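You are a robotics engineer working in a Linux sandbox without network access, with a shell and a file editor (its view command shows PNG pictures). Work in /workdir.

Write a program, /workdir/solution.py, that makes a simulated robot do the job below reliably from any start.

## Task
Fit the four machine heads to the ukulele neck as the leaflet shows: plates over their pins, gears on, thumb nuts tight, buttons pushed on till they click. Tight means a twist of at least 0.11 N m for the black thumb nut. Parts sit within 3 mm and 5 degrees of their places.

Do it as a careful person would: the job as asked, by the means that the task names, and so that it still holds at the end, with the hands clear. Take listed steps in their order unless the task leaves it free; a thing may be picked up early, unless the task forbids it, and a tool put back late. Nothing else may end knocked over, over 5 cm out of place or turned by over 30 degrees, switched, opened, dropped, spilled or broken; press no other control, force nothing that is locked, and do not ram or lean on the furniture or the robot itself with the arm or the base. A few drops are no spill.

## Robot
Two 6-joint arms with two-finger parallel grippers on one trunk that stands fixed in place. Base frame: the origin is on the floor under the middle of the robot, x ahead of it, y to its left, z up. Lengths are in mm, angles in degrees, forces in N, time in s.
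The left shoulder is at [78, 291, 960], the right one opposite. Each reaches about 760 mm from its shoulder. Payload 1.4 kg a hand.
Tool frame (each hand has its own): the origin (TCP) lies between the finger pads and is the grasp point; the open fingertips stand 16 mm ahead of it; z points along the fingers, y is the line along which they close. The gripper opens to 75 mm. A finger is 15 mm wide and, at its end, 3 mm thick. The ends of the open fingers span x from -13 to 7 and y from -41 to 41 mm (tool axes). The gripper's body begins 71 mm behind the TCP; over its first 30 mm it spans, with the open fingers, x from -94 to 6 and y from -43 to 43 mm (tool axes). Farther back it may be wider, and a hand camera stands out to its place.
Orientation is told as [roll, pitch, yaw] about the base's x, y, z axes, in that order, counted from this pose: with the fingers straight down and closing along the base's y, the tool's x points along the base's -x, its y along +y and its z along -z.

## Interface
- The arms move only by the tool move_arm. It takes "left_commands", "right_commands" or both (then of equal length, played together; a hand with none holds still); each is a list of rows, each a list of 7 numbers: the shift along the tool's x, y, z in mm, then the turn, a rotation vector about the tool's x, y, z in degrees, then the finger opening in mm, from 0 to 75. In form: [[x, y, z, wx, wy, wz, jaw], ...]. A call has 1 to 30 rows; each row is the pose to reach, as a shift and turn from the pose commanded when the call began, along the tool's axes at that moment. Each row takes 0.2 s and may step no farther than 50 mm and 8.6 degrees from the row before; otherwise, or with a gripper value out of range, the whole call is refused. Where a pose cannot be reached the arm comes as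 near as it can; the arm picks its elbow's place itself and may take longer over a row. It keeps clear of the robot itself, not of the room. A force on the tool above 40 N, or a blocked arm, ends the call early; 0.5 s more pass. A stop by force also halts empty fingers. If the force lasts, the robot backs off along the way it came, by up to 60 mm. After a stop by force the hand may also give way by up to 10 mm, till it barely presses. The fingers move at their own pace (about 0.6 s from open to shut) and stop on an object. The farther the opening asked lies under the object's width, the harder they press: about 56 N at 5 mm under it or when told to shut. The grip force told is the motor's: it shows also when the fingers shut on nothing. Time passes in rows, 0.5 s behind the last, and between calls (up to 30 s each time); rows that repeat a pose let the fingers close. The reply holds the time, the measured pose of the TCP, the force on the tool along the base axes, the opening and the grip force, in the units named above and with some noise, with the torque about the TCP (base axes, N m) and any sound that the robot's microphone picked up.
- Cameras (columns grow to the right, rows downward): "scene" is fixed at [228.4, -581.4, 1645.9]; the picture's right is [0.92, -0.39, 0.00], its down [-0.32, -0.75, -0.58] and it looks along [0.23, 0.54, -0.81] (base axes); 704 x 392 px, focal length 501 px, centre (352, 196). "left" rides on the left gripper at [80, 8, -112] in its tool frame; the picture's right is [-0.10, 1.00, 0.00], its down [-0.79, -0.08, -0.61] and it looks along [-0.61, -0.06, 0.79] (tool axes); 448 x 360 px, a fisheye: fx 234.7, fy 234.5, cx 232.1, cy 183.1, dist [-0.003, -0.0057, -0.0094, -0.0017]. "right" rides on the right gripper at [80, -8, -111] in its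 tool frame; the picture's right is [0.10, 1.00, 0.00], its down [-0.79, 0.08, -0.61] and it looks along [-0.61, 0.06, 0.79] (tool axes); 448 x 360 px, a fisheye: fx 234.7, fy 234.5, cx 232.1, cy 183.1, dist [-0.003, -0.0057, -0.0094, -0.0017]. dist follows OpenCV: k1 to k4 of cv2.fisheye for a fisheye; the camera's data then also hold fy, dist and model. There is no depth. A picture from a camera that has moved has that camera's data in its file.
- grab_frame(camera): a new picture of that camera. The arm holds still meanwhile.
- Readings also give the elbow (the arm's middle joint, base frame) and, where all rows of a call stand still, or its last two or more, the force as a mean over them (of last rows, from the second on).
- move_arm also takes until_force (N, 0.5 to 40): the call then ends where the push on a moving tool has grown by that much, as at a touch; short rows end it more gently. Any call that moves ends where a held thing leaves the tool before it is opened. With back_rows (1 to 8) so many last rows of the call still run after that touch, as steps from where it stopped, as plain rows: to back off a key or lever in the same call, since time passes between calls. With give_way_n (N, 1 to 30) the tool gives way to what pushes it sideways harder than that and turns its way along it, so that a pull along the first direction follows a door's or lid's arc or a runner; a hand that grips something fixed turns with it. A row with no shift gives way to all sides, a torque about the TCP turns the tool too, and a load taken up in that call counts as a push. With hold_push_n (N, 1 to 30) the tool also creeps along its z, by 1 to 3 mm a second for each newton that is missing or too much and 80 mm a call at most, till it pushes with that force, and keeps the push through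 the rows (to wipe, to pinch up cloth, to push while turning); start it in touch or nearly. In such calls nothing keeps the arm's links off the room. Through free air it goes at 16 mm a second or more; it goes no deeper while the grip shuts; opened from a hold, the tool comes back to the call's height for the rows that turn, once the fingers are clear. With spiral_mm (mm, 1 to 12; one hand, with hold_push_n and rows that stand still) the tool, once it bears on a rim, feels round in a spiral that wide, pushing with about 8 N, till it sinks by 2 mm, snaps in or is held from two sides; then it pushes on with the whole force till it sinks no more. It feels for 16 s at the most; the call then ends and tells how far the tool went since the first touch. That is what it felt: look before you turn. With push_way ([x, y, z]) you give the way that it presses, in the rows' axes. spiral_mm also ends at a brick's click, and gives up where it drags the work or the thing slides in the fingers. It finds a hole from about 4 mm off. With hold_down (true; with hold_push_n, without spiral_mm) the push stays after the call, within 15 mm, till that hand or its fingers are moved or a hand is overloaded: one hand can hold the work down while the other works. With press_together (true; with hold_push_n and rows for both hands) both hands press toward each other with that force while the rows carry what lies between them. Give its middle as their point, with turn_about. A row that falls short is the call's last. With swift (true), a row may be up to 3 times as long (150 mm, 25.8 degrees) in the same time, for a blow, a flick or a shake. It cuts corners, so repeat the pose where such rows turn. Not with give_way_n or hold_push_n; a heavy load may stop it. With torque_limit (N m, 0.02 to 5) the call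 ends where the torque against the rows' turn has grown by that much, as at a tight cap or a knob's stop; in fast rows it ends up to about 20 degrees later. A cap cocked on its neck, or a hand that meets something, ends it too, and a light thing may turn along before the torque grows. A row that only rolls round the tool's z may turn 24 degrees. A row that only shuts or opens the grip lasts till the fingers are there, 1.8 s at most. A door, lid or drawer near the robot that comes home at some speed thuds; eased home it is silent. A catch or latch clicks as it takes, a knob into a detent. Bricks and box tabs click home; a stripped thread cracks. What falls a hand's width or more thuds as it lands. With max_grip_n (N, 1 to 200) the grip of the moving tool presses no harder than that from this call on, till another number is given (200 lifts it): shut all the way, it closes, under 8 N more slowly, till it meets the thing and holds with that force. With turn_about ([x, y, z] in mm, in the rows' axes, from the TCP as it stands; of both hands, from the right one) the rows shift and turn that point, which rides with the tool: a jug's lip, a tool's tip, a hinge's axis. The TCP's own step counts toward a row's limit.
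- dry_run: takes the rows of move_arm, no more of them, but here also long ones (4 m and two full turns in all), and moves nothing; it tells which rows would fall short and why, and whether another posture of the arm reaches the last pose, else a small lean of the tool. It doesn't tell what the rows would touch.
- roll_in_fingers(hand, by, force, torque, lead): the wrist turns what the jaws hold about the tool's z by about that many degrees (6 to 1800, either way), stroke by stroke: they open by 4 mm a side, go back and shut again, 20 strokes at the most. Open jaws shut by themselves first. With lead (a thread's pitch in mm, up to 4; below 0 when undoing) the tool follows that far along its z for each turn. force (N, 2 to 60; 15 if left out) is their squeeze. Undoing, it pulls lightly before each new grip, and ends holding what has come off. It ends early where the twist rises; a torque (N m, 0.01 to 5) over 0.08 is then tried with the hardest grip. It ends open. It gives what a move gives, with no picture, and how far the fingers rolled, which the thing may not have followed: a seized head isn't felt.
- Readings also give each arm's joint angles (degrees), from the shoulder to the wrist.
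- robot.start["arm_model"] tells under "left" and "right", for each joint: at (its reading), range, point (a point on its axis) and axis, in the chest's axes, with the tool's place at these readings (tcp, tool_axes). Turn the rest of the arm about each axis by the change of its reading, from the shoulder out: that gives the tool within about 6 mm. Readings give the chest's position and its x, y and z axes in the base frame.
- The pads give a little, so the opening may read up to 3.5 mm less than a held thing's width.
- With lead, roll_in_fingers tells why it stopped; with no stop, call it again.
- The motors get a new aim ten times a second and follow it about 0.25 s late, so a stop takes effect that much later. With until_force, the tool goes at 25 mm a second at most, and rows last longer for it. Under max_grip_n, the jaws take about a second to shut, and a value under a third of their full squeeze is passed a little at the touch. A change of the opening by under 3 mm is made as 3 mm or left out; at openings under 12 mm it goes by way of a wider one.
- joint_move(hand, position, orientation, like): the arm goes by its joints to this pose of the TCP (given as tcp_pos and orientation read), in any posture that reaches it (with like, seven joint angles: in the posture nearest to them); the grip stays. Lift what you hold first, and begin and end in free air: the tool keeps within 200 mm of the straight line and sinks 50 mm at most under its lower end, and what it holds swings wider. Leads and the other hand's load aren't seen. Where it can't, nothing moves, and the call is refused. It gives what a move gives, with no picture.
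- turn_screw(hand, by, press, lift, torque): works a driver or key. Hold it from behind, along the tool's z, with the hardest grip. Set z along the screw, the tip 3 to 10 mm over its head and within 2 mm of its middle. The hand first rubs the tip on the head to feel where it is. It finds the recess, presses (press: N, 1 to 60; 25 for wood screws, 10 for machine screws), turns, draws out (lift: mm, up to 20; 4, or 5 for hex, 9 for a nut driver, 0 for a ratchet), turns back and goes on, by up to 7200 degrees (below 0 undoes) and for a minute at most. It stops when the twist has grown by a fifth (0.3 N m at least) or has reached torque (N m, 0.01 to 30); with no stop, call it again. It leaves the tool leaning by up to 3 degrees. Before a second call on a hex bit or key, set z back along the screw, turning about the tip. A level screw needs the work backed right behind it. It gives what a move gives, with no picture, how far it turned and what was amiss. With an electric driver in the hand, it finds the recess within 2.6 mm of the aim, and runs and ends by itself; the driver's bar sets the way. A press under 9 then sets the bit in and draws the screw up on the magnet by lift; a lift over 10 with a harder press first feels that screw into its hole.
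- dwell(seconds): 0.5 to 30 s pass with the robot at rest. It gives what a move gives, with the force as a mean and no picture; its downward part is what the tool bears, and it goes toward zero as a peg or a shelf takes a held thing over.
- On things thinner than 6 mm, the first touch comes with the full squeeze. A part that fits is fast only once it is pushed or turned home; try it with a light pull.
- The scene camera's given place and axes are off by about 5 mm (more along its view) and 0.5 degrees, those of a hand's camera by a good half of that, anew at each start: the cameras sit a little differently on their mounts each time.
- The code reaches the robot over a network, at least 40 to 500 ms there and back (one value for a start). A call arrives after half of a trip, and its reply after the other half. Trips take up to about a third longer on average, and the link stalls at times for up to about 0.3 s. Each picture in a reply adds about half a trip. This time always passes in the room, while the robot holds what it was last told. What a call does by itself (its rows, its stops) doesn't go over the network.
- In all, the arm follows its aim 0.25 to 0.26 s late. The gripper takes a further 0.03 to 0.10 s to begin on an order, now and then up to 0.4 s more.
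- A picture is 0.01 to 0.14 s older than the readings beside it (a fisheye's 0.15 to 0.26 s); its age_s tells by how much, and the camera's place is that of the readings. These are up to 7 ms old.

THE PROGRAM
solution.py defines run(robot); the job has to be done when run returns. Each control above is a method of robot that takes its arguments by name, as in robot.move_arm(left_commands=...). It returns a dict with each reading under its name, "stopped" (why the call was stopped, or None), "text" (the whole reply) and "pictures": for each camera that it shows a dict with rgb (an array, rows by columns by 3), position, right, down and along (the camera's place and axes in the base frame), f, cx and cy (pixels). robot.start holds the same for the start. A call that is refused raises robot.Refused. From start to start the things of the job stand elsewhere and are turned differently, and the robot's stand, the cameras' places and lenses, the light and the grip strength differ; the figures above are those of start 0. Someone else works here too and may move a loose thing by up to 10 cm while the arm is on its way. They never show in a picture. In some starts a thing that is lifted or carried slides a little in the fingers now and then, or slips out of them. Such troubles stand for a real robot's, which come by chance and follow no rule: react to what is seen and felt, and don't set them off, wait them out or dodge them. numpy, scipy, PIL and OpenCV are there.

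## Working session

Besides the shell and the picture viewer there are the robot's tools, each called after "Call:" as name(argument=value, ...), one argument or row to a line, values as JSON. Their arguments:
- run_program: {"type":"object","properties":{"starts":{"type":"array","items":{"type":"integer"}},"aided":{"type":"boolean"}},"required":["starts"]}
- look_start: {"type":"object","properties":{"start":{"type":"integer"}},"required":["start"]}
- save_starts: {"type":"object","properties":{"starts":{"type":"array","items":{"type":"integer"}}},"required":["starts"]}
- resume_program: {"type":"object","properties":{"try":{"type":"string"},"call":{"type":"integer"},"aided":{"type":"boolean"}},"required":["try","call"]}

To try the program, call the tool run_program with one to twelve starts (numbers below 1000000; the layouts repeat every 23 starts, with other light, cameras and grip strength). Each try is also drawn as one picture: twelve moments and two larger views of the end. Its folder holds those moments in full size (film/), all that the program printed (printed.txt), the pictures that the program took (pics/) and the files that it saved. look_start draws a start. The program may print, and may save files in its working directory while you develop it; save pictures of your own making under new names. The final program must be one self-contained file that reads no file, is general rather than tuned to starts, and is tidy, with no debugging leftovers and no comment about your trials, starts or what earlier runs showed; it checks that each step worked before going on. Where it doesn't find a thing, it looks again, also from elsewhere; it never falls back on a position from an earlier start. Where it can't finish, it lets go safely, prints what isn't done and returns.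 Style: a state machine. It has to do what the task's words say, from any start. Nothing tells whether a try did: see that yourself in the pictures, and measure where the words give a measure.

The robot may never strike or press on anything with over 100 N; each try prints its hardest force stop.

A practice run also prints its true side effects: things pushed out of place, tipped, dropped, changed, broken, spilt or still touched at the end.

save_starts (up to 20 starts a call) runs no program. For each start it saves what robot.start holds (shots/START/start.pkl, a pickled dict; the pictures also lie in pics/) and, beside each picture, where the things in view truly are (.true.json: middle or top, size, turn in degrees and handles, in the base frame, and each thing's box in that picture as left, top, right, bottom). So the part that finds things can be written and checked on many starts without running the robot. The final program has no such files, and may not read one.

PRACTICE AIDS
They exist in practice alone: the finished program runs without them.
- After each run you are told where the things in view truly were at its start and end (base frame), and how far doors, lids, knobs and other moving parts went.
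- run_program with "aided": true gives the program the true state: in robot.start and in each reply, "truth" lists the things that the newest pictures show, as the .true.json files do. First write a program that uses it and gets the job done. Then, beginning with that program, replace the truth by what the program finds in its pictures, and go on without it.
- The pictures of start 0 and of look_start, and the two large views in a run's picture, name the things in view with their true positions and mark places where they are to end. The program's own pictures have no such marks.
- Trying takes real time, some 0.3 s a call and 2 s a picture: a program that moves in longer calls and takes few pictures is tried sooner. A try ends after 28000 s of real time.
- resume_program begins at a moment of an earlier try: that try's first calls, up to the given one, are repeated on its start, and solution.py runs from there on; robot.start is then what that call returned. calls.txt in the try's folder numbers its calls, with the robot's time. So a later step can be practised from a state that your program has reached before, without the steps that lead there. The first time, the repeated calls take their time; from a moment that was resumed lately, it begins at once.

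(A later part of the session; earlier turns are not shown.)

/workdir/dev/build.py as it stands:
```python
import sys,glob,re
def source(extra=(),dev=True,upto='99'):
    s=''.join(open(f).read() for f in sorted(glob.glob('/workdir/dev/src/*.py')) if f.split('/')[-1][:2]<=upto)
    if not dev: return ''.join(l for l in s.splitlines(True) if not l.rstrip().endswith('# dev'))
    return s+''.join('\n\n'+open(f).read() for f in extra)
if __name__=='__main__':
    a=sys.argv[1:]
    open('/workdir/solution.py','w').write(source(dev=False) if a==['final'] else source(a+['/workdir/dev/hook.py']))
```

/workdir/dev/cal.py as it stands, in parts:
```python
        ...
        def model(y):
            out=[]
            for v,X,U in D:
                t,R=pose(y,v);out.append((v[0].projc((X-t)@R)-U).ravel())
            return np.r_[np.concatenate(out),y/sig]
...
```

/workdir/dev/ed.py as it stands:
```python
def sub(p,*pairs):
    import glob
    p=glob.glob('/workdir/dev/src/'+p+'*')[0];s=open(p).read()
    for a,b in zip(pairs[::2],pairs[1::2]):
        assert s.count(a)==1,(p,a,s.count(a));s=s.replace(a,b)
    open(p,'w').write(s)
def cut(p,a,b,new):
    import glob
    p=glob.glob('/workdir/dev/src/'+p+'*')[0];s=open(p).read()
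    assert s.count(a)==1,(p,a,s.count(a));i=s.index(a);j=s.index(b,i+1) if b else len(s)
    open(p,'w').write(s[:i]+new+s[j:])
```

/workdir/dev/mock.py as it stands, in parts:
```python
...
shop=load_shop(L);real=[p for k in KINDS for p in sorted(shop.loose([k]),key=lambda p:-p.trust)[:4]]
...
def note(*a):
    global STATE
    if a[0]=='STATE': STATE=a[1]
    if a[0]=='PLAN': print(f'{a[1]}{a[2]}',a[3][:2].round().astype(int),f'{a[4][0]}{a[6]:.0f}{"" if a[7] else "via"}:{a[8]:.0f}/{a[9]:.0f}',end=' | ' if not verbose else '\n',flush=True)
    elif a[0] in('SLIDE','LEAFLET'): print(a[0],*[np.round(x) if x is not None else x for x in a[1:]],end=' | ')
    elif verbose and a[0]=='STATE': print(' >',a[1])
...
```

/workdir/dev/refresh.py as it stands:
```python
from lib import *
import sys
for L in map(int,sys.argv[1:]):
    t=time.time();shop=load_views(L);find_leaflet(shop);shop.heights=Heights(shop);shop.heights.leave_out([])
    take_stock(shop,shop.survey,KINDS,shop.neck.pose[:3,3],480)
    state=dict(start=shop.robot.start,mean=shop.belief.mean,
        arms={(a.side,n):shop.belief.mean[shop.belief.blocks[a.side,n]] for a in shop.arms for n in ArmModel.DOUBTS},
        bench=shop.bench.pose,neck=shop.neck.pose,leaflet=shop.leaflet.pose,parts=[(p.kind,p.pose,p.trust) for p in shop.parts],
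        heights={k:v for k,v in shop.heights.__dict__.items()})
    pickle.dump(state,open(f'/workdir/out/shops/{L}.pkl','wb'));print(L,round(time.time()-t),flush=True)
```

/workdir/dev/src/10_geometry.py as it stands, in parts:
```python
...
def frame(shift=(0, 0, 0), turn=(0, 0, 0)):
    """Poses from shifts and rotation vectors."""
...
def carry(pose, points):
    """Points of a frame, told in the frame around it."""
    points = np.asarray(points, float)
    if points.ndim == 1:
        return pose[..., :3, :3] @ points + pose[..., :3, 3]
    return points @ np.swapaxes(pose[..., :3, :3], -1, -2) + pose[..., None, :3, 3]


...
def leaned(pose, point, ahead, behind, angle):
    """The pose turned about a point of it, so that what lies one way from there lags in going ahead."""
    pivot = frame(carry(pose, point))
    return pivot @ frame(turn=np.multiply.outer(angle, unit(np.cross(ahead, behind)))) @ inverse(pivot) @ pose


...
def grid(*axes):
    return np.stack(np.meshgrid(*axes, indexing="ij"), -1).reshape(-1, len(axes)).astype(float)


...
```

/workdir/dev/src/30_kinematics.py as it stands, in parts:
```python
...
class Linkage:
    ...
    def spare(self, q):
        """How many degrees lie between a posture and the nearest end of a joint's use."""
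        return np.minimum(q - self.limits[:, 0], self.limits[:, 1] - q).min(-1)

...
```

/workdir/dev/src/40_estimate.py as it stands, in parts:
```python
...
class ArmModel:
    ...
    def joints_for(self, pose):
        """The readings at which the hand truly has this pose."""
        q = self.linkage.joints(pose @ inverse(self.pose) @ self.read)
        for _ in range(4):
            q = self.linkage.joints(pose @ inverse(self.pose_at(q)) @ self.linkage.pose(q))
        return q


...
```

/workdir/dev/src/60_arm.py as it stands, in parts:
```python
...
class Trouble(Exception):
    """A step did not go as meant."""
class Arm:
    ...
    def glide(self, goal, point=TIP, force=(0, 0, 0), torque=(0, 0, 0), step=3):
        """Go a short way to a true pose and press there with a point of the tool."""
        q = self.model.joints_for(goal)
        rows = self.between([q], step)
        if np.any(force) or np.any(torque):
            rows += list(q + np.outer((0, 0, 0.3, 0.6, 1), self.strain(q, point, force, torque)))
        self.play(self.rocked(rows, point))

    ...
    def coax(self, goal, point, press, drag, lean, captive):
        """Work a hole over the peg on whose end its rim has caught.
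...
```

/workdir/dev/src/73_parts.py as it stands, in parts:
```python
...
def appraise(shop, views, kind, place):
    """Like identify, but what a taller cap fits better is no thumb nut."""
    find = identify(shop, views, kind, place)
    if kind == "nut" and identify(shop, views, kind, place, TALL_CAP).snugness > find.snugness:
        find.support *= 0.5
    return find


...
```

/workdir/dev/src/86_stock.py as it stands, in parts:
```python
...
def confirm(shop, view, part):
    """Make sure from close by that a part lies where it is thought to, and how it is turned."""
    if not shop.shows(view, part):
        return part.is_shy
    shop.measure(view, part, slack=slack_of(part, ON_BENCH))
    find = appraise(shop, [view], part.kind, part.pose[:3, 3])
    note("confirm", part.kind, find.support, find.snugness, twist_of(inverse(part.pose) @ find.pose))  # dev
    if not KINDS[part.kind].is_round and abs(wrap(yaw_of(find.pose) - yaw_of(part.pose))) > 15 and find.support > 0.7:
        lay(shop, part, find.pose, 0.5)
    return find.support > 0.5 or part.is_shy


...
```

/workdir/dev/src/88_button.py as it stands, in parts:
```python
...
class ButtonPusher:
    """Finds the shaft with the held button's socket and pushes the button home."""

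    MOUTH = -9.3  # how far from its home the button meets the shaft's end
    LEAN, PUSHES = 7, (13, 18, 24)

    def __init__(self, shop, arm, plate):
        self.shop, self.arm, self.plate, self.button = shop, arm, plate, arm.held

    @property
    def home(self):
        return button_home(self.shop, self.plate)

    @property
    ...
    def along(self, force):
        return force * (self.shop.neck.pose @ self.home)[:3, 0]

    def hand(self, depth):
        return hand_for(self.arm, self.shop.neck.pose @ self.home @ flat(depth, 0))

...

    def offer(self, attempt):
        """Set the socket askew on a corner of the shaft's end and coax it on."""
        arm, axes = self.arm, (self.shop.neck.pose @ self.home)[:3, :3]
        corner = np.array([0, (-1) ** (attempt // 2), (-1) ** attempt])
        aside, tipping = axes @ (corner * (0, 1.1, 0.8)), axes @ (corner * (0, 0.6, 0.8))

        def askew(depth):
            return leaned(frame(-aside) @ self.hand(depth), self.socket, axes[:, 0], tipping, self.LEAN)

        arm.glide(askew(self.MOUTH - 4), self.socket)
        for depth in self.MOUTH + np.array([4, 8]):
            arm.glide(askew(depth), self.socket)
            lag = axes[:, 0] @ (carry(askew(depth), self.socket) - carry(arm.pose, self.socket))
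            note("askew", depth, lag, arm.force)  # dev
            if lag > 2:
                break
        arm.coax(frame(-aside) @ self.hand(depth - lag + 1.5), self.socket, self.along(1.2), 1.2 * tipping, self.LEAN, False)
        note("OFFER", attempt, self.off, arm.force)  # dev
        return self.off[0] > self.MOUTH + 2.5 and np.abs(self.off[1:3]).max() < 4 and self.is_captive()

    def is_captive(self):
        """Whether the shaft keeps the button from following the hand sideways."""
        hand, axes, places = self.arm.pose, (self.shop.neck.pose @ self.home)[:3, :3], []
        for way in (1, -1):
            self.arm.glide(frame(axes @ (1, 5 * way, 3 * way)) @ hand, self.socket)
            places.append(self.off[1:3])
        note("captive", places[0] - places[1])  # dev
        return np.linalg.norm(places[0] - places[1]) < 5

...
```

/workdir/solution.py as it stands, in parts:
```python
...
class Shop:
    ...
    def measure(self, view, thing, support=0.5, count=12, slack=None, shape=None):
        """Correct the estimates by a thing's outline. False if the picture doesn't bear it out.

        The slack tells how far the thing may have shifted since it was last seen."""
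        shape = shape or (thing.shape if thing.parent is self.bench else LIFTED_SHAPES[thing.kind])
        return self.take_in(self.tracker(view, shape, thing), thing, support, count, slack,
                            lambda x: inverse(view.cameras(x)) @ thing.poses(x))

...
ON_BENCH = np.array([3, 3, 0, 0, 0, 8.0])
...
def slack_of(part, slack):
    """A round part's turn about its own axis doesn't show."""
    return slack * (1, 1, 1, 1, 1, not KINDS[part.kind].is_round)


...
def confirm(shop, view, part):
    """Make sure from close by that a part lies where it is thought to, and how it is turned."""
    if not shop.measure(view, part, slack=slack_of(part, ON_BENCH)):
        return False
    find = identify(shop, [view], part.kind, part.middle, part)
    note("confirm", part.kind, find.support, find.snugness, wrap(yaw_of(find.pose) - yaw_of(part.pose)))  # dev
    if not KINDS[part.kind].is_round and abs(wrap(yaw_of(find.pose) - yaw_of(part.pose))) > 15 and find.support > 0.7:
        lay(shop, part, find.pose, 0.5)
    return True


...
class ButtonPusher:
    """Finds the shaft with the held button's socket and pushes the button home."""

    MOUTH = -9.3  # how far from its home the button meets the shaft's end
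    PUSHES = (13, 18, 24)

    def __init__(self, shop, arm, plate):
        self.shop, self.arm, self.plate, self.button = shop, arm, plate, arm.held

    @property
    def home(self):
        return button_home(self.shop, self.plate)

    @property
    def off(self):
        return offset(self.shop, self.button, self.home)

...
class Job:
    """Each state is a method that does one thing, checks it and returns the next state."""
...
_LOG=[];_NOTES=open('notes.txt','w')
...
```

```bash
cd /workdir && grep -h "confirm" runs/02[3-7]*/notes.txt | awk '{print $4,$5,$6,$7}' | sort | column -c 200; (python3 dev/mock.py 7 0.15 2>&1 | tail -40 > /tmp/m1.txt &); python3 dev/mock.py 5 0.25 2>&1 | tail -40; sleep 20; cat /tmp/m1.txt
```

```text
LAYOUT 5
nutaside [609 -59] l-30:inf/inf | SLIDE 20.0 [  -0. -130.    0.] | slide_out: the thumb nut has not come along
plate0 [ 406 -199] r20:7/3 | plate0 [ 397 -131] r20:7/3 | plate1 [ 356 -350] r10:6/3 | approach: the right arm ended early: force
plate1 [ 406 -199] r10:5/2 | release: the right arm ended early: force
plate2 [ 464 -277] r35via:22/5 | plate2 [ 411 -132] l30:9/4 | plate3 [ 356 -350] r5via:17/2 | pick: the machine head plate has gone
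plate3 [ 356 -350] r5via:18/4 | plate3 [ 411 -132] r25:8/4 | gear0 [534 184] l20:7/3 | gear1 [316 -79] r15:5/3 | gear2 [435  83] r30:8/4 | gear3 [ 341 -221] r20:7/3 | gear3 [ 341 -221] r20:7/3 | pick: the right arm ended early: force
gear3 [ 441 -216] r20:7/3 | gear3 [ 441 -216] r20:7/3 | nut0 [462 132] l20:7/3 | nut1 [600 138] l30:8/4 | pick: the thumb nut has gone
nut1 [600 138] l30:8/4 | nut1 [396 290] l30:8/4 | nut2 [ 609 -159] r30:22/18 | nut3 [551 244] l-30:inf/inf | SLIDE 11.0 [-13. -48.   0.] | slide_out: the thumb nut has not come along
nut3 [544 220] l40:11/7 | button0 [402 -55] r10:5/2 | button1 [334   8] r10:5/2 | button1 [404 130] r25:7/4 | pick: the tuning button has gone
button1 [334   8] r10:5/2 | button2 [437  16] r30via:24/5 | pick: the right arm ended early: force
button2 [404 130] l5via:21/3 | pick: the tuning button has gone
button2 [437  16] r35via:24/5 | button2 [327 -15] l45:11/5 | pick: the tuning button has gone
button2 [327 -15] l40:13/6 | push_on: the left arm does not reach there
button2 [387  -6] l40:12/5 | button2 [387  -6] l40:13/6 | push_on: the left arm does not reach there
button2 [404 130] l5via:21/3 | button2 [366 -60] l40:13/6 | push_on: the left arm does not reach there
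button3 [411 129] r35:12/6 | button3 [411 129] r40:10/5 | Not done: tuning button 3
sim 1456 cpu 38
LAYOUT 7
LEAFLET [ 79. -76. -50.   0.   0.   3.] | plateaside [409 -18] r30via:17/4 | pick: the machine head plate has gone
plateaside [409 -18] r30via:17/4 | buttonaside [437  49] l-30:inf/inf | SLIDE 11.0 [-25.  43.   0.] | plate0 [ 424 -119] r40:11/6 | plate1 [ 341 -212] r5:6/3 | plate2 [306  45] l15:6/3 | plate2 [306  45] l15:7/3 | plate3 [ 423 -207] r40via:22/5 | approach: the right arm ended early: force
plate3 [ 423 -207] r40via:23/6 | plate3 [372 -66] l25:8/4 | pick: the machine head plate has gone
plate3 [372 -66] l25:8/4 | plate3 [372 -66] l25:8/4 | approach: the left arm ended early: force
plate3 [372 -66] l20:10/3 | gear0 [418 139] l10:5/2 | pick: the brass gear has gone
gear0 [ 296 -144] l10:5/2 | gear1 [354 222] l15:6/3 | gear2 [503 210] l15:6/3 | gear3 [418 139] l25:7/4 | nut0 [296 -75] l10:5/2 | nut1 [392  40] r10:5/2 | approach: the left arm ended early: force
nut1 [285 130] r10:5/2 | nut2 [416 194] l15:6/3 | nut3 [392  40] r20:6/3 | button0 [364  95] l10:5/2 | button0 [353 165] l10:5/2 | pick: the tuning button has gone
button0 [303 -29] l5:5/2 | button0 [364  95] l10:5/2 | button1 [303 -29] r5:5/2 | button1 [412  92] l20:7/4 | button2 [303 -29] l25:12/7 | bring: the left arm ended early: force
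put_back: the left arm ended early: force
button2 [402 114] l25:9/5 | button2 [402 114] l25:9/4 | push_on: the left arm does not reach there
button2 [402 114] l25:9/4 | push_on: the left arm does not reach there
button2 [353 165] l10via:17/3 | button2 [353 165] l5via:17/2 | button2 [426 168] l30:9/5 | button2 [426 168] l25:9/4 | push_on: the left arm does not reach there
button2 [426 168] l30:9/4 | push_on: the left arm ended early: force
put_back: the left arm ended early: force
button2 [426 168] l25:10/5 | button3 [402 114] r35:10/5 | Not done: tuning button 3
sim 1443 cpu 30bash: column: command not found
```

```bash
cd /workdir && python3 - <<'EOF'
import sys;sys.path.insert(0,'/workdir/dev')
from ed import *
cut('88','    def offer(','    def is_captive','''    def slant(self, attempt):
        """The way to tip the button, which changes from try to try, and as much lean as the arm allows."""
        axes = (self.shop.neck.pose @ self.home)[:3, :3]
        corners = np.roll(grid([0], (0.6, -0.6), (0.8, -0.8)), -attempt, axis=0) @ axes.T
        for lean, tipping in itertools.product((7, 4, 0), corners):
            hands = np.array([leaned(self.hand(self.MOUTH + depth), self.socket, axes[:, 0], tipping, lean) for depth in (-4, 8)])
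            if self.arm.linkage.spare(self.arm.model.joints_for(hands)).min() > 1.5:
                return tipping, lean
        raise Trouble("the shaft is beyond the arm's reach")

    def offer(self, attempt):
        """Set the socket askew on a corner of the shaft's end and coax it on."""
        arm, ahead = self.arm, self.along(1)
        tipping, lean = self.slant(attempt)

        def beside(depth):
            return frame(-1.4 * tipping) @ self.hand(depth)

        arm.glide(leaned(beside(self.MOUTH - 4), self.socket, ahead, tipping, lean), self.socket)
        for depth in self.MOUTH + np.array([4, 8]):
            arm.glide(leaned(beside(depth), self.socket, ahead, tipping, lean), self.socket)
            lag = ahead @ (carry(beside(depth), self.socket) - carry(arm.pose, self.socket))
            note("askew", lean, depth, lag, arm.force)  # dev
            if lag > 2:
                break
        arm.coax(beside(depth - lag + 1.5), self.socket, 1.2 * ahead, 1.2 * tipping, lean, False)
        note("OFFER", attempt, self.off, arm.force)  # dev
        return self.off[0] > self.MOUTH + 2.5 and np.abs(self.off[1:3]).max() < 4 and self.is_captive()

''')
sub('88','    LEAN, PUSHES = 7, (13, 18, 24)\n','    PUSHES = (13, 18, 24)\n')
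EOF
grep -h "confirm" runs/02[3-7]*/notes.txt | awk '{printf "%s %s %s; ", $4,$5,$6}' | fold -w 200; (python3 dev/mock.py 7 0.1 2>&1 | tail -40 > /tmp/m1.txt &); python3 dev/mock.py 20 0.05 2>&1 | tail -40; sleep 10; cat /tmp/m1.txt
```

```text
plate 0.0 0.0; True  ; False  ; button 1.0 0.76; True  ; gear 0.63 0.42; True  ; nut 1.0 0.83; True  ; button 0.97 0.8; True  ; nut 0.0 0.0; True  ; plate 0.4 0.23; plate 0.39 0.27; gear 0.93 0.6; nut
 1.0 0.78; plate 0.29 0.18; plate 0.37 0.26; gear 0.96 0.68; nut 1.0 0.82; button 1.0 0.85; button 1.0 0.75; button 1.0 0.8; button 1.0 0.85; plate 0.31 0.19; gear 0.78 0.49; nut 1.0 0.87; button 1.0 
0.74; button 1.0 0.86; button 0.98 0.75; LAYOUT 20
buttonaside [470 -82] l-15via:21/8 | gearaside [595  36] l-30:inf/inf | SLIDE 13.0 [ 0. 50.  0.] | plate0 [ 348 -245] r15:6/3 | plate0 [ 380 -338] r15:6/3 | plate1 [ 370 -132] r10:5/2 | plate2 [ 463 -196] r35via:22/5 | approach: the right arm ended early: force
plate2 [ 348 -245] r10via:17/2 | plate2 [372 -66] l30:9/4 | plate3 [ 463 -196] r35via:21/5 | plate3 [339 123] r20:8/4 | gear0 [381 189] l20:6/3 | gear1 [638  86] l35:9/4 | gear2 [595  86] l30:8/4 | gear3 [744  86] l-30:inf/inf | SLIDE 19.0 [-48.  13.   0.] | gear3 [696  99] l45:12/6 | nut0 [315  61] r15:6/3 | nut1 [ 399 -192] r10:5/2 | nut2 [551  77] l35:9/5 | nut2 [551  77] l35:9/5 | nut3 [763 132] l-30:inf/inf | SLIDE 19.0 [-70.   0.   0.] | slide_out: the thumb nut has not come along
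nut3 [693 132] l45:11/5 | button0 [411  11] r10:5/2 | button1 [321  -9] r10:5/2 | button2 [483 118] l40:11/5 | button3 [473  53] l25via:21/4 | button3 [473  53] l25via:21/4 | button3 [321  -9] r35:9/4 | All four machine heads are fitted.
sim 1257 cpu 37
LAYOUT 7
LEAFLET [ 79. -76. -50.   0.   0.   3.] | plateaside [409 -18] r30via:17/4 | buttonaside [437  49] l-30:inf/inf | SLIDE 11.0 [-25.  43.   0.] | plate0 [306  45] l10:5/2 | plate0 [306  45] l10:5/2 | plate1 [ 341 -212] r5:6/3 | plate1 [ 341 -212] r5:6/3 | plate2 [ 424 -119] r40via:20/6 | plate2 [372 -66] l15:6/3 | plate3 [ 423 -207] r40via:22/5 | pick: the machine head plate has gone
plate3 [ 423 -207] r35via:22/6 | restage: the right arm ended early: force
plate3 [372 -66] l30:9/4 | plate3 [372 -66] l25:8/4 | gear0 [418 139] l10:5/2 | gear1 [ 296 -144] r10:5/2 | gear2 [354 222] l15:6/3 | gear3 [503 210] l25:7/4 | nut0 [296 -75] l10:5/2 | nut1 [392  40] r10:5/2 | approach: the left arm ended early: force
nut1 [285 130] r10:5/2 | nut2 [416 194] l15:6/3 | nut3 [392  40] r20:7/4 | button0 [364  95] l10:5/2 | button0 [353 165] l10:5/2 | pick: the tuning button has gone
button0 [303 -29] l5:5/2 | button0 [364  95] l10:5/2 | button1 [303 -29] r5:5/2 | button2 [412  92] r5via:18/3 | button2 [372  66] l30:8/4 | approach: the right arm ended early: force
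button2 [372  66] l25:9/4 | button3 [353 165] l5via:18/3 | button3 [294 -12] r35:10/5 | bring: the right arm ended early: force
button3 [390  12] r35:9/4 | All four machine heads are fitted.
sim 1319 cpu 28
```

```bash
cd /workdir && python3 - <<'EOF'
import sys;sys.path.insert(0,'/workdir/dev')
from ed import *
sub('86','''    shop.measure(view, part, slack=slack_of(part, ON_BENCH))
    find = appraise''','''    seen = shop.measure(view, part, slack=slack_of(part, ON_BENCH))
    find = appraise''','return find.support > 0.5 or part.is_shy','return find.support > (0.35 if seen else 0.7) or part.is_shy')
sub('73','find.support *= 0.5','find.support *= 0.33')
EOF
cat > dev/x_guard.py <<'EOF'
_after=Job.after_trouble;_choose=Job.choose
def _guard(self):
    t=_LOG[-1][2].get('t',0)
    return getattr(self,'n',0)>8 or t>4200
def after_trouble(self,state):
    self.n=getattr(self,'n',0)+1
    return self.report if _guard(self) else _after(self,state)
def choose(self):
    return self.finish if _guard(self) else _choose(self)
Job.after_trouble=after_trouble;Job.choose=choose
EOF
python3 dev/build.py dev/x_guard.py && python3 -c "import ast;ast.parse(open('solution.py').read())" && timeout 200 python3 dev/refresh.py 13 && (nohup python3 dev/refresh.py 0 1 2 3 4 5 6 7 8 9 10 11 12 14 15 16 17 18 19 20 21 22 > /tmp/r1.txt 2>&1 &)
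```

```text
13 45
```

Call:
run_program(
  starts=[30,25,29,33],
  aided=true,
)

```text
start 30: the program ran to its end; ended at 2686 s after 903 calls; force stops 0; side effects: none; picture: runs/028_start30/film.png
truly, at the start (base frame, mm): machine head middle [407.0, -15.0, 746.0], turned -102.0 degrees; brass gear middle [416.0, 140.0, 744.0], turned 178.0 degrees; machine head middle [422.0, -114.0, 746.0], turned -68.0 degrees; brass gear middle [350.0, 223.0, 744.0], turned 5.0 degrees; machine head middle [340.0, -208.0, 746.0], turned -71.0 degrees; brass gear middle [294.0, -139.0, 744.0], turned 179.0 degrees; machine head middle [422.0, -204.0, 746.0], turned -70.0 degrees; brass gear middle [499.0, 211.0, 744.0], turned 116.0 degrees; black thumb nut middle [294.0, -71.0, 745.0], turned 105.0 degrees; tuning button middle [351.0, 166.0, 744.0], turned -85.0 degrees; black thumb nut middle [283.0, 132.0, 745.0], turned 178.0 degrees; tuning button middle [436.0, 51.0, 744.0], turned -116.0 degrees; black thumb nut middle [414.0, 195.0, 745.0], turned -43.0 degrees; tuning button middle [362.0, 96.0, 744.0], turned -82.0 degrees; black thumb nut middle [390.0, 42.0, 745.0], turned 57.0 degrees; tuning button middle [302.0, -26.0, 744.0], turned -63.0 degrees
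truly, at the end (base frame, mm): machine head middle [461.0, 42.0, 796.0], turned -89.0 degrees; brass gear middle [518.0, -24.0, 797.0], turned 125.0 degrees; machine head middle [529.0, 46.0, 796.0], turned 93.0 degrees; brass gear middle [518.0, 44.0, 797.0], turned -20.0 degrees; machine head middle [460.0, -26.0, 796.0], turned -89.0 degrees; brass gear middle [472.0, 43.0, 797.0], turned -129.0 degrees; machine head middle [529.0, -22.0, 796.0], turned 93.0 degrees; brass gear middle [472.0, -24.0, 797.0], turned 84.0 degrees; black thumb nut middle [518.0, 44.0, 806.0], turned 161.0 degrees; tuning button middle [429.0, 26.0, 797.0], turned -89.0 degrees; black thumb nut middle [472.0, -24.0, 806.0], turned 111.0 degrees; tuning button middle [405.0, -126.0, 744.0], turned 75.0 degrees; black thumb nut middle [472.0, 44.0, 806.0], turned -98.0 degrees; tuning button middle [429.0, -42.0, 797.0], turned -89.0 degrees; black thumb nut middle [518.0, -24.0, 806.0], turned 55.0 degrees; tuning button middle [560.0, 63.0, 797.0], turned 93.0 degrees
bring: the part has shifted too far in the fingers
bring: the part has shifted too far in the fingers
bring: the part has shifted too far in the fingers
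bring: the part has shifted too far in the fingers
check: the tuning button sits amiss
push_on: the button's socket does not find the shaft
approach: no hand can take the tuning button
approach: no hand can take the tuning button
approach: no hand can take the tuning button
approach: no hand can take the tuning button
Not done: tuning button 4
cpu 119

start 25: the program ran to its end; ended at 2878 s after 1044 calls; force stops 0; side effects: none; picture: runs/028_start25/film.png
truly, at the start (base frame, mm): machine head middle [363.0, -171.0, 746.0], turned -79.0 degrees; brass gear middle [504.0, -12.0, 744.0], turned 156.0 degrees; machine head middle [279.0, -239.0, 746.0], turned -127.0 degrees; brass gear middle [406.0, 95.0, 744.0], turned -148.0 degrees; machine head middle [316.0, -324.0, 746.0], turned -71.0 degrees; brass gear middle [401.0, 18.0, 744.0], turned -67.0 degrees; machine head middle [310.0, -409.0, 746.0], turned -121.0 degrees; brass gear middle [243.0, 108.0, 744.0], turned -101.0 degrees; black thumb nut middle [519.0, -115.0, 745.0], turned -87.0 degrees; tuning button middle [337.0, 114.0, 744.0], turned -63.0 degrees; black thumb nut middle [358.0, -108.0, 745.0], turned -27.0 degrees; tuning button middle [352.0, -60.0, 744.0], turned -91.0 degrees; black thumb nut middle [325.0, 59.0, 745.0], turned -138.0 degrees; tuning button middle [309.0, -40.0, 744.0], turned -90.0 degrees; black thumb nut middle [597.0, 96.0, 745.0], turned -28.0 degrees; tuning button middle [253.0, -127.0, 744.0], turned -105.0 degrees
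truly, at the end (base frame, mm): machine head middle [480.0, -55.0, 796.0], turned 89.0 degrees; brass gear middle [468.0, -124.0, 797.0], turned 83.0 degrees; machine head middle [480.0, -123.0, 796.0], turned 87.0 degrees; brass gear middle [422.0, -56.0, 797.0], turned -113.0 degrees; machine head middle [409.0, -57.0, 796.0], turned -94.0 degrees; brass gear middle [468.0, -56.0, 797.0], turned 120.0 degrees; machine head middle [410.0, -125.0, 796.0], turned -93.0 degrees; brass gear middle [422.0, -124.0, 797.0], turned 171.0 degrees; black thumb nut middle [468.0, -56.0, 806.0], turned -158.0 degrees; tuning button middle [377.0, -70.0, 797.0], turned -94.0 degrees; black thumb nut middle [422.0, -124.0, 806.0], turned 154.0 degrees; tuning button middle [377.0, -139.0, 797.0], turned -93.0 degrees; black thumb nut middle [422.0, -56.0, 806.0], turned -167.0 degrees; tuning button middle [513.0, -109.0, 797.0], turned 87.0 degrees; black thumb nut middle [468.0, -124.0, 806.0], turned -92.0 degrees; tuning button middle [512.0, -40.0, 797.0], turned 89.0 degrees
check: the brass gear sits amiss
pick: the fingers did not close on the brass gear
check: the thumb nut sits amiss
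tighten: the thumb nut does not run down
check: the tuning button sits amiss
check: the tuning button sits amiss
check: the tuning button sits amiss
check: the tuning button sits amiss
check: the tuning button sits amiss
check: the tuning button sits amiss
check: the tuning button sits amiss
check: the tuning button sits amiss
Not done: tuning button 1
cpu 119

start 29: the program ran to its end; ended at 2365 s after 837 calls; force stops 0; side effects: none; picture: runs/028_start29/film.png
truly, at the start (base frame, mm): machine head middle [331.0, -176.0, 746.0], turned -100.0 degrees; brass gear middle [578.0, 101.0, 744.0], turned 127.0 degrees; machine head middle [318.0, -254.0, 746.0], turned -88.0 degrees; brass gear middle [447.0, 36.0, 744.0], turned 113.0 degrees; machine head middle [358.0, -321.0, 746.0], turned -84.0 degrees; brass gear middle [227.0, -94.0, 744.0], turned -99.0 degrees; machine head middle [337.0, -430.0, 746.0], turned -81.0 degrees; brass gear middle [366.0, -59.0, 744.0], turned -167.0 degrees; black thumb nut middle [218.0, 86.0, 745.0], turned 97.0 degrees; tuning button middle [279.0, 57.0, 744.0], turned -85.0 degrees; black thumb nut middle [391.0, 99.0, 745.0], turned 32.0 degrees; tuning button middle [331.0, -109.0, 744.0], turned -82.0 degrees; black thumb nut middle [226.0, -6.0, 745.0], turned -134.0 degrees; tuning button middle [312.0, 4.0, 744.0], turned -101.0 degrees; black thumb nut middle [378.0, -3.0, 745.0], turned 112.0 degrees; tuning button middle [240.0, -144.0, 744.0], turned -84.0 degrees
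truly, at the end (base frame, mm): machine head middle [410.0, -57.0, 796.0], turned -91.0 degrees; brass gear middle [468.0, -56.0, 797.0], turned 45.0 degrees; machine head middle [410.0, -125.0, 796.0], turned -90.0 degrees; brass gear middle [422.0, -56.0, 797.0], turned -3.0 degrees; machine head middle [480.0, -55.0, 796.0], turned 88.0 degrees; brass gear middle [422.0, -124.0, 797.0], turned 106.0 degrees; machine head middle [480.0, -123.0, 796.0], turned 87.0 degrees; brass gear middle [468.0, -124.0, 797.0], turned -20.0 degrees; black thumb nut middle [468.0, -124.0, 806.0], turned 29.0 degrees; tuning button middle [513.0, -41.0, 797.0], turned 88.0 degrees; black thumb nut middle [422.0, -56.0, 806.0], turned -86.0 degrees; tuning button middle [378.0, -73.0, 797.0], turned -91.0 degrees; black thumb nut middle [468.0, -56.0, 806.0], turned 15.0 degrees; tuning button middle [378.0, -141.0, 797.0], turned -90.0 degrees; black thumb nut middle [422.0, -124.0, 806.0], turned -48.0 degrees; tuning button middle [513.0, -109.0, 797.0], turned 87.0 degrees
restage: the right arm ended early: stopped in row 13 (right hand): the held thing left the tool; the commanded pose is now the measured one
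bring: the left arm ended early: stopped in row 1 (left hand): the held thing left the tool; the commanded pose is now the measured one
pick: the brass gear has gone
pick: the brass gear has gone
bring: the part has shifted too far in the fingers
All four machine heads are fitted.
cpu 111

start 33: the program ran to its end; ended at 3226 s after 1131 calls; force stops 0; side effects: none; picture: runs/028_start33/film.png
truly, at the start (base frame, mm): machine head middle [381.0, -74.0, 746.0], turned -85.0 degrees; brass gear middle [378.0, 227.0, 744.0], turned 140.0 degrees; machine head middle [419.0, -157.0, 746.0], turned -93.0 degrees; brass gear middle [278.0, 124.0, 744.0], turned 178.0 degrees; machine head middle [337.0, -181.0, 746.0], turned -77.0 degrees; brass gear middle [403.0, -9.0, 744.0], turned 122.0 degrees; machine head middle [386.0, -350.0, 746.0], turned -133.0 degrees; brass gear middle [410.0, 99.0, 744.0], turned 14.0 degrees; black thumb nut middle [455.0, -86.0, 745.0], turned -65.0 degrees; tuning button middle [453.0, 195.0, 744.0], turned -109.0 degrees; black thumb nut middle [579.0, 199.0, 745.0], turned -13.0 degrees; tuning button middle [341.0, 144.0, 744.0], turned -112.0 degrees; black thumb nut middle [304.0, 209.0, 745.0], turned 130.0 degrees; tuning button middle [317.0, -68.0, 744.0], turned -66.0 degrees; black thumb nut middle [399.0, 154.0, 745.0], turned -34.0 degrees; tuning button middle [318.0, 7.0, 744.0], turned -59.0 degrees
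truly, at the end (base frame, mm): machine head middle [460.0, -25.0, 796.0], turned -92.0 degrees; brass gear middle [472.0, 44.0, 797.0], turned 113.0 degrees; machine head middle [529.0, -22.0, 796.0], turned 93.0 degrees; brass gear middle [472.0, -24.0, 797.0], turned 155.0 degrees; machine head middle [529.0, 46.0, 796.0], turned 93.0 degrees; brass gear middle [518.0, -24.0, 797.0], turned 36.0 degrees; machine head middle [460.0, 42.0, 796.0], turned -90.0 degrees; brass gear middle [518.0, 44.0, 797.0], turned -18.0 degrees; black thumb nut middle [518.0, -24.0, 806.0], turned -108.0 degrees; tuning button middle [428.0, 27.0, 797.0], turned -90.0 degrees; black thumb nut middle [518.0, 44.0, 806.0], turned -130.0 degrees; tuning button middle [560.0, 63.0, 797.0], turned 93.0 degrees; black thumb nut middle [472.0, 44.0, 806.0], turned 45.0 degrees; tuning button middle [560.0, -5.0, 797.0], turned 93.0 degrees; black thumb nut middle [472.0, -24.0, 806.0], turned -97.0 degrees; tuning button middle [428.0, -40.0, 797.0], turned -92.0 degrees
slide_out: the thumb nut has not come along
bring: the part has shifted too far in the fingers
bring: the part has shifted too far in the fingers
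bring: the right arm ended early: stopped in row 4 (right hand): the held thing left the tool; the commanded pose is now the measured one
check: the tuning button sits amiss
check: the tuning button sits amiss
restage: the left arm ended early: stopped in row 22 (left hand): the held thing left the tool; the commanded pose is now the measured one
push_on: the button's socket does not find the shaft
push_on: the button's socket does not find the shaft
push_on: the button's socket does not find the shaft
All four machine heads are fitted.
cpu 138
```

```bash
cd /workdir; for s in 30; do awk '/SURVEYED/{f=1} f' runs/028_start$s/notes.txt | grep -E "SURVEYED|PLAN|TROUBLE|AFTER|SLIDE|LEAF|FOUND" | cut -c1-210; done
```

```text
[57 t=164] SURVEYED ('nut', 1.0, 394.0, 42.0) ('nut', 1.0, 416.0, 197.0) ('nut', 1.0, 285.0, 132.0) ('button', 1.0, 365.0, 98.0) ('button', 1.0, 354.0, 167.0) ('button', 1.0, 305.0, -26.0) ('button', 0.99, 439.
[60 t=204] LEAF -10 -10.05 [-3.3 -1.3  0.1]
[61 t=206] LEAF -5 -5.55 [-0.4  0.2 -0.4]
[62 t=209] LEAF 0 -1.47 [-0.8 -0.2  0.7]
[63 t=212] LEAF 5 4.11 [ 0.2 -0.7  2.7]
[64 t=215] LEAF 10 8.38 [-2.1 -1.1  1. ]
[65 t=218] LEAF 15 15.1 [-2.  -1.5  2. ]
[66 t=221] LEAF 20 18.9 [-3.  -1.   1.5]
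[68 t=224] LEAFLET [ 82.46 -71.79 -49.36  -0.02  -0.02   2.87]
[68 t=224] PLAN plate aside [411.53 -14.89 740.69] right 0.0 30.0 False 17.52 4.61 [313.74  60.09 734.54] 45.0
[81 t=262] PLAN button aside [438.94  51.93 738.93] left 0.0 -30.0 True inf inf [430.8   26.6  785.82] -0.18
[81 t=262] SLIDE 12.63 [-25.   43.3   0. ]
[89 t=286] PLAN plate 0 [305.84  50.75 742.54] left 0.0 10.0 True 4.94 2.3 [474.26  44.16 785.84] -0.12
[110 t=341] AFTER plate [-0.03  0.05 -0.02 -0.19  0.81 -0.68]
[110 t=341] PLAN plate 1 [ 343.09 -210.68  743.18] right 0.0 5.0 True 5.96 2.38 [474.17 -24.41 786.46] -0.08
[129 t=389] AFTER plate [-0.05 -0.08 -0.05  0.24  0.17 -0.07]
[129 t=389] PLAN plate 2 [ 426.01 -114.23  742.07] right 0.0 45.0 False 20.81 5.86 [377.13 -55.22 735.92] 60.0
[143 t=430] PLAN plate 2 [372.56 -67.48 741.88] left 180.0 15.0 True 5.73 2.72 [520.54  43.49 785.12] -179.98
[156 t=466] TROUBLE the part has shifted too far in the fingers
[162 t=485] PLAN plate 2 [366.13  -9.65 742.17] left 180.0 15.0 True 6.48 3.46 [520.82  44.28 785.37] -179.97
[172 t=508] TROUBLE the part has shifted too far in the fingers
[178 t=528] PLAN plate 2 [364.97  -9.46 742.13] left 180.0 15.0 True 5.9 2.88 [520.68  44.43 785.33] -179.94
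[201 t=580] AFTER plate [-0.42 -0.33  0.23  0.04 -0.45 -0.2 ]
[201 t=580] PLAN plate 3 [ 426.23 -204.47  742.27] right 0.0 40.0 False 22.2 5.85 [371.05 -54.1  736.12] 90.0
[216 t=627] PLAN plate 3 [371.94 -66.06 742.7 ] left 180.0 25.0 True 7.55 3.55 [521.09 -23.15 785.93] -179.92
[232 t=668] TROUBLE the part has shifted too far in the fingers
[239 t=691] PLAN plate 3 [370.43 -65.08 742.68] left 180.0 25.0 True 7.69 3.69 [521.05 -22.8  785.89] -179.93
[251 t=718] TROUBLE the part has shifted too far in the fingers
[258 t=740] PLAN plate 3 [371.1  -64.5  742.67] right 180.0 20.0 True 7.66 3.66 [521.07 -22.85 785.92] -179.93
[282 t=798] AFTER plate [-0.63  0.08  0.3  -0.18 -0.52  0.75]
[282 t=798] PLAN gear 0 [ 297.56 -139.87  740.39] left 270.0 10.0 True 4.63 2.3 [474.89  45.43 787.75] 60.1
[306 t=863] AFTER gear [-0.21  0.83 -0.12 -0.01 -0.13 -0.  ]
[306 t=863] PLAN gear 1 [501.71 213.77 740.42] left 0.0 15.0 True 5.76 2.72 [475.06 -22.61 787.79] -29.88
[325 t=914] AFTER gear [ 0.32  0.23  0.15 -0.16  0.02  0.  ]
[325 t=914] PLAN gear 2 [352.86 224.06 740.35] left 0.0 15.0 True 5.79 2.72 [520.99  45.37 787.72] -14.91
[346 t=969] AFTER gear [-0.13 -0.56 -0.04  0.02 -0.18 -0.  ]
[346 t=969] PLAN gear 3 [418.55 141.37 740.58] right 45.0 25.0 True 7.25 3.55 [521.1  -22.66 787.97] -59.91
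[367 t=1028] AFTER gear [ 0.14 -0.13  0.09  0.14 -0.07 -0.  ]
[367 t=1028] PLAN nut 0 [415.87 197.1  741.61] left 0.0 10.0 True 4.62 2.3 [475.04  45.18 796.02] -29.93
[386 t=1073] AFTER nut [-0.18  0.61  6.08  0.1  -0.04  0.  ]
[439 t=1261] PLAN nut 1 [285.45 132.   741.14] right 60.0 10.0 True 4.8 2.3 [475.18 -22.84 795.56] -29.95
[459 t=1309] AFTER nut [ 0.37 -0.02  6.36 -0.02  0.06 -0.  ]
[513 t=1500] PLAN nut 2 [297.81 -71.94 741.22] left 240.0 15.0 True 5.74 2.72 [521.17  45.16 795.64] 90.03
[533 t=1550] AFTER nut [-0.21 -0.28  6.08 -0.05  0.05 -0.  ]
[601 t=1779] PLAN nut 3 [394.11  42.23 741.12] right 345.0 20.0 True 6.27 3.13 [521.23 -22.78 795.54] 30.02
[618 t=1822] AFTER nut [ 0.07 -0.08  6.2  -0.03  0.08  0.  ]
[696 t=2086] PLAN button 0 [364.71  97.63 740.69] left 0.0 10.0 True 4.6 2.3 [431.75  28.33 787.65] -0.0
[706 t=2114] FOUND ('button', 1.0, 353.0, 168.0) ('button', 1.0, 304.0, -25.0) ('button', 1.0, 324.0, 115.0) ('button', 1.0, 418.0, 92.0)
[706 t=2114] PLAN button 0 [353.35 167.84 740.85] left 0.0 10.0 True 4.6 2.3 [431.75  28.31 787.82] -0.0
[729 t=2175] AFTER button [-1.4   0.14  1.13 -0.47  6.55 -0.63]
[730 t=2175] AFTER button [-1.33  0.02  1.2  -2.17  5.81 -3.4 ]
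[730 t=2175] PLAN button 0 [431.47  26.81 793.64] left 0.0 10.0 True 4.87 2.57 [432.33  26.69 788.01] 1.93
[740 t=2199] AFTER button [-0.02  0.02  0.    0.13  0.51  0.48]
[740 t=2199] PLAN button 1 [324.14 114.83 741.04] right 0.0 10.0 True 4.6 2.3 [431.7  -39.69 788.01] -0.02
[768 t=2277] AFTER button [-0.1   0.13 -0.04 -0.06  0.4  -0.78]
[768 t=2277] PLAN button 2 [304.21 -24.68 741.13] left 180.0 25.0 True 12.07 7.55 [564.74  61.84 788.05] 179.97
[794 t=2351] AFTER button [ 0.01 -0.09  0.02 -0.02 -0.22  0.05]
[794 t=2351] PLAN button 3 [418.1   92.31 741.14] right 180.0 0.0 False 20.28 4.51 [294.   -12.   736.69] -120.0
[809 t=2399] PLAN button 3 [294.64 -11.8  741.14] right 180.0 35.0 True 8.97 4.38 [564.66  -6.06 788.04] 180.0
[867 t=2578] TROUBLE the button's socket does not find the shaft
[873 t=2596] PLAN button 3 [ 406.96 -125.55  741.32] right 180.0 35.0 True 9.72 5.17 [564.64  -6.07 788.23] 180.0
[881 t=2615] FOUND
[884 t=2626] FOUND
[884 t=2626] PLAN button 3 [460.54 339.19 741.34] left 0.0 -30.0 True inf inf [564.64  -6.08 788.25] 179.99
[884 t=2626] SLIDE inf None
[884 t=2626] TROUBLE no hand can take the tuning button
[884 t=2626] PLAN button 3 [562.23 415.7  741.34] left 0.0 -30.0 True inf inf [564.64  -6.08 788.25] 179.99
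[884 t=2626] SLIDE inf None
[884 t=2626] TROUBLE no hand can take the tuning button
[884 t=2626] PLAN button 3 [460.54 339.19 741.34] left 0.0 -30.0 True inf inf [564.64  -6.08 788.25] 179.99
[884 t=2626] SLIDE inf None
[884 t=2626] TROUBLE no hand can take the tuning button
[891 t=2648] FOUND ('button', 0.51, 406.0, 282.0)
[892 t=2652] FOUND
[892 t=2652] PLAN button 3 [405.91 282.46 741.37] left 180.0 35.0 True 10.11 5.13 [564.63  -6.09 788.28] 179.99
[900 t=2674] FOUND ('button', 0.5, 460.0, 282.0)
[903 t=2686] FOUND
[903 t=2686] PLAN button 3 [394.72 418.48 741.4 ] left 0.0 -30.0 True inf inf [564.65  -6.1  788.31] 179.99
[903 t=2686] SLIDE inf None
[903 t=2686] TROUBLE no hand can take the tuning button
```

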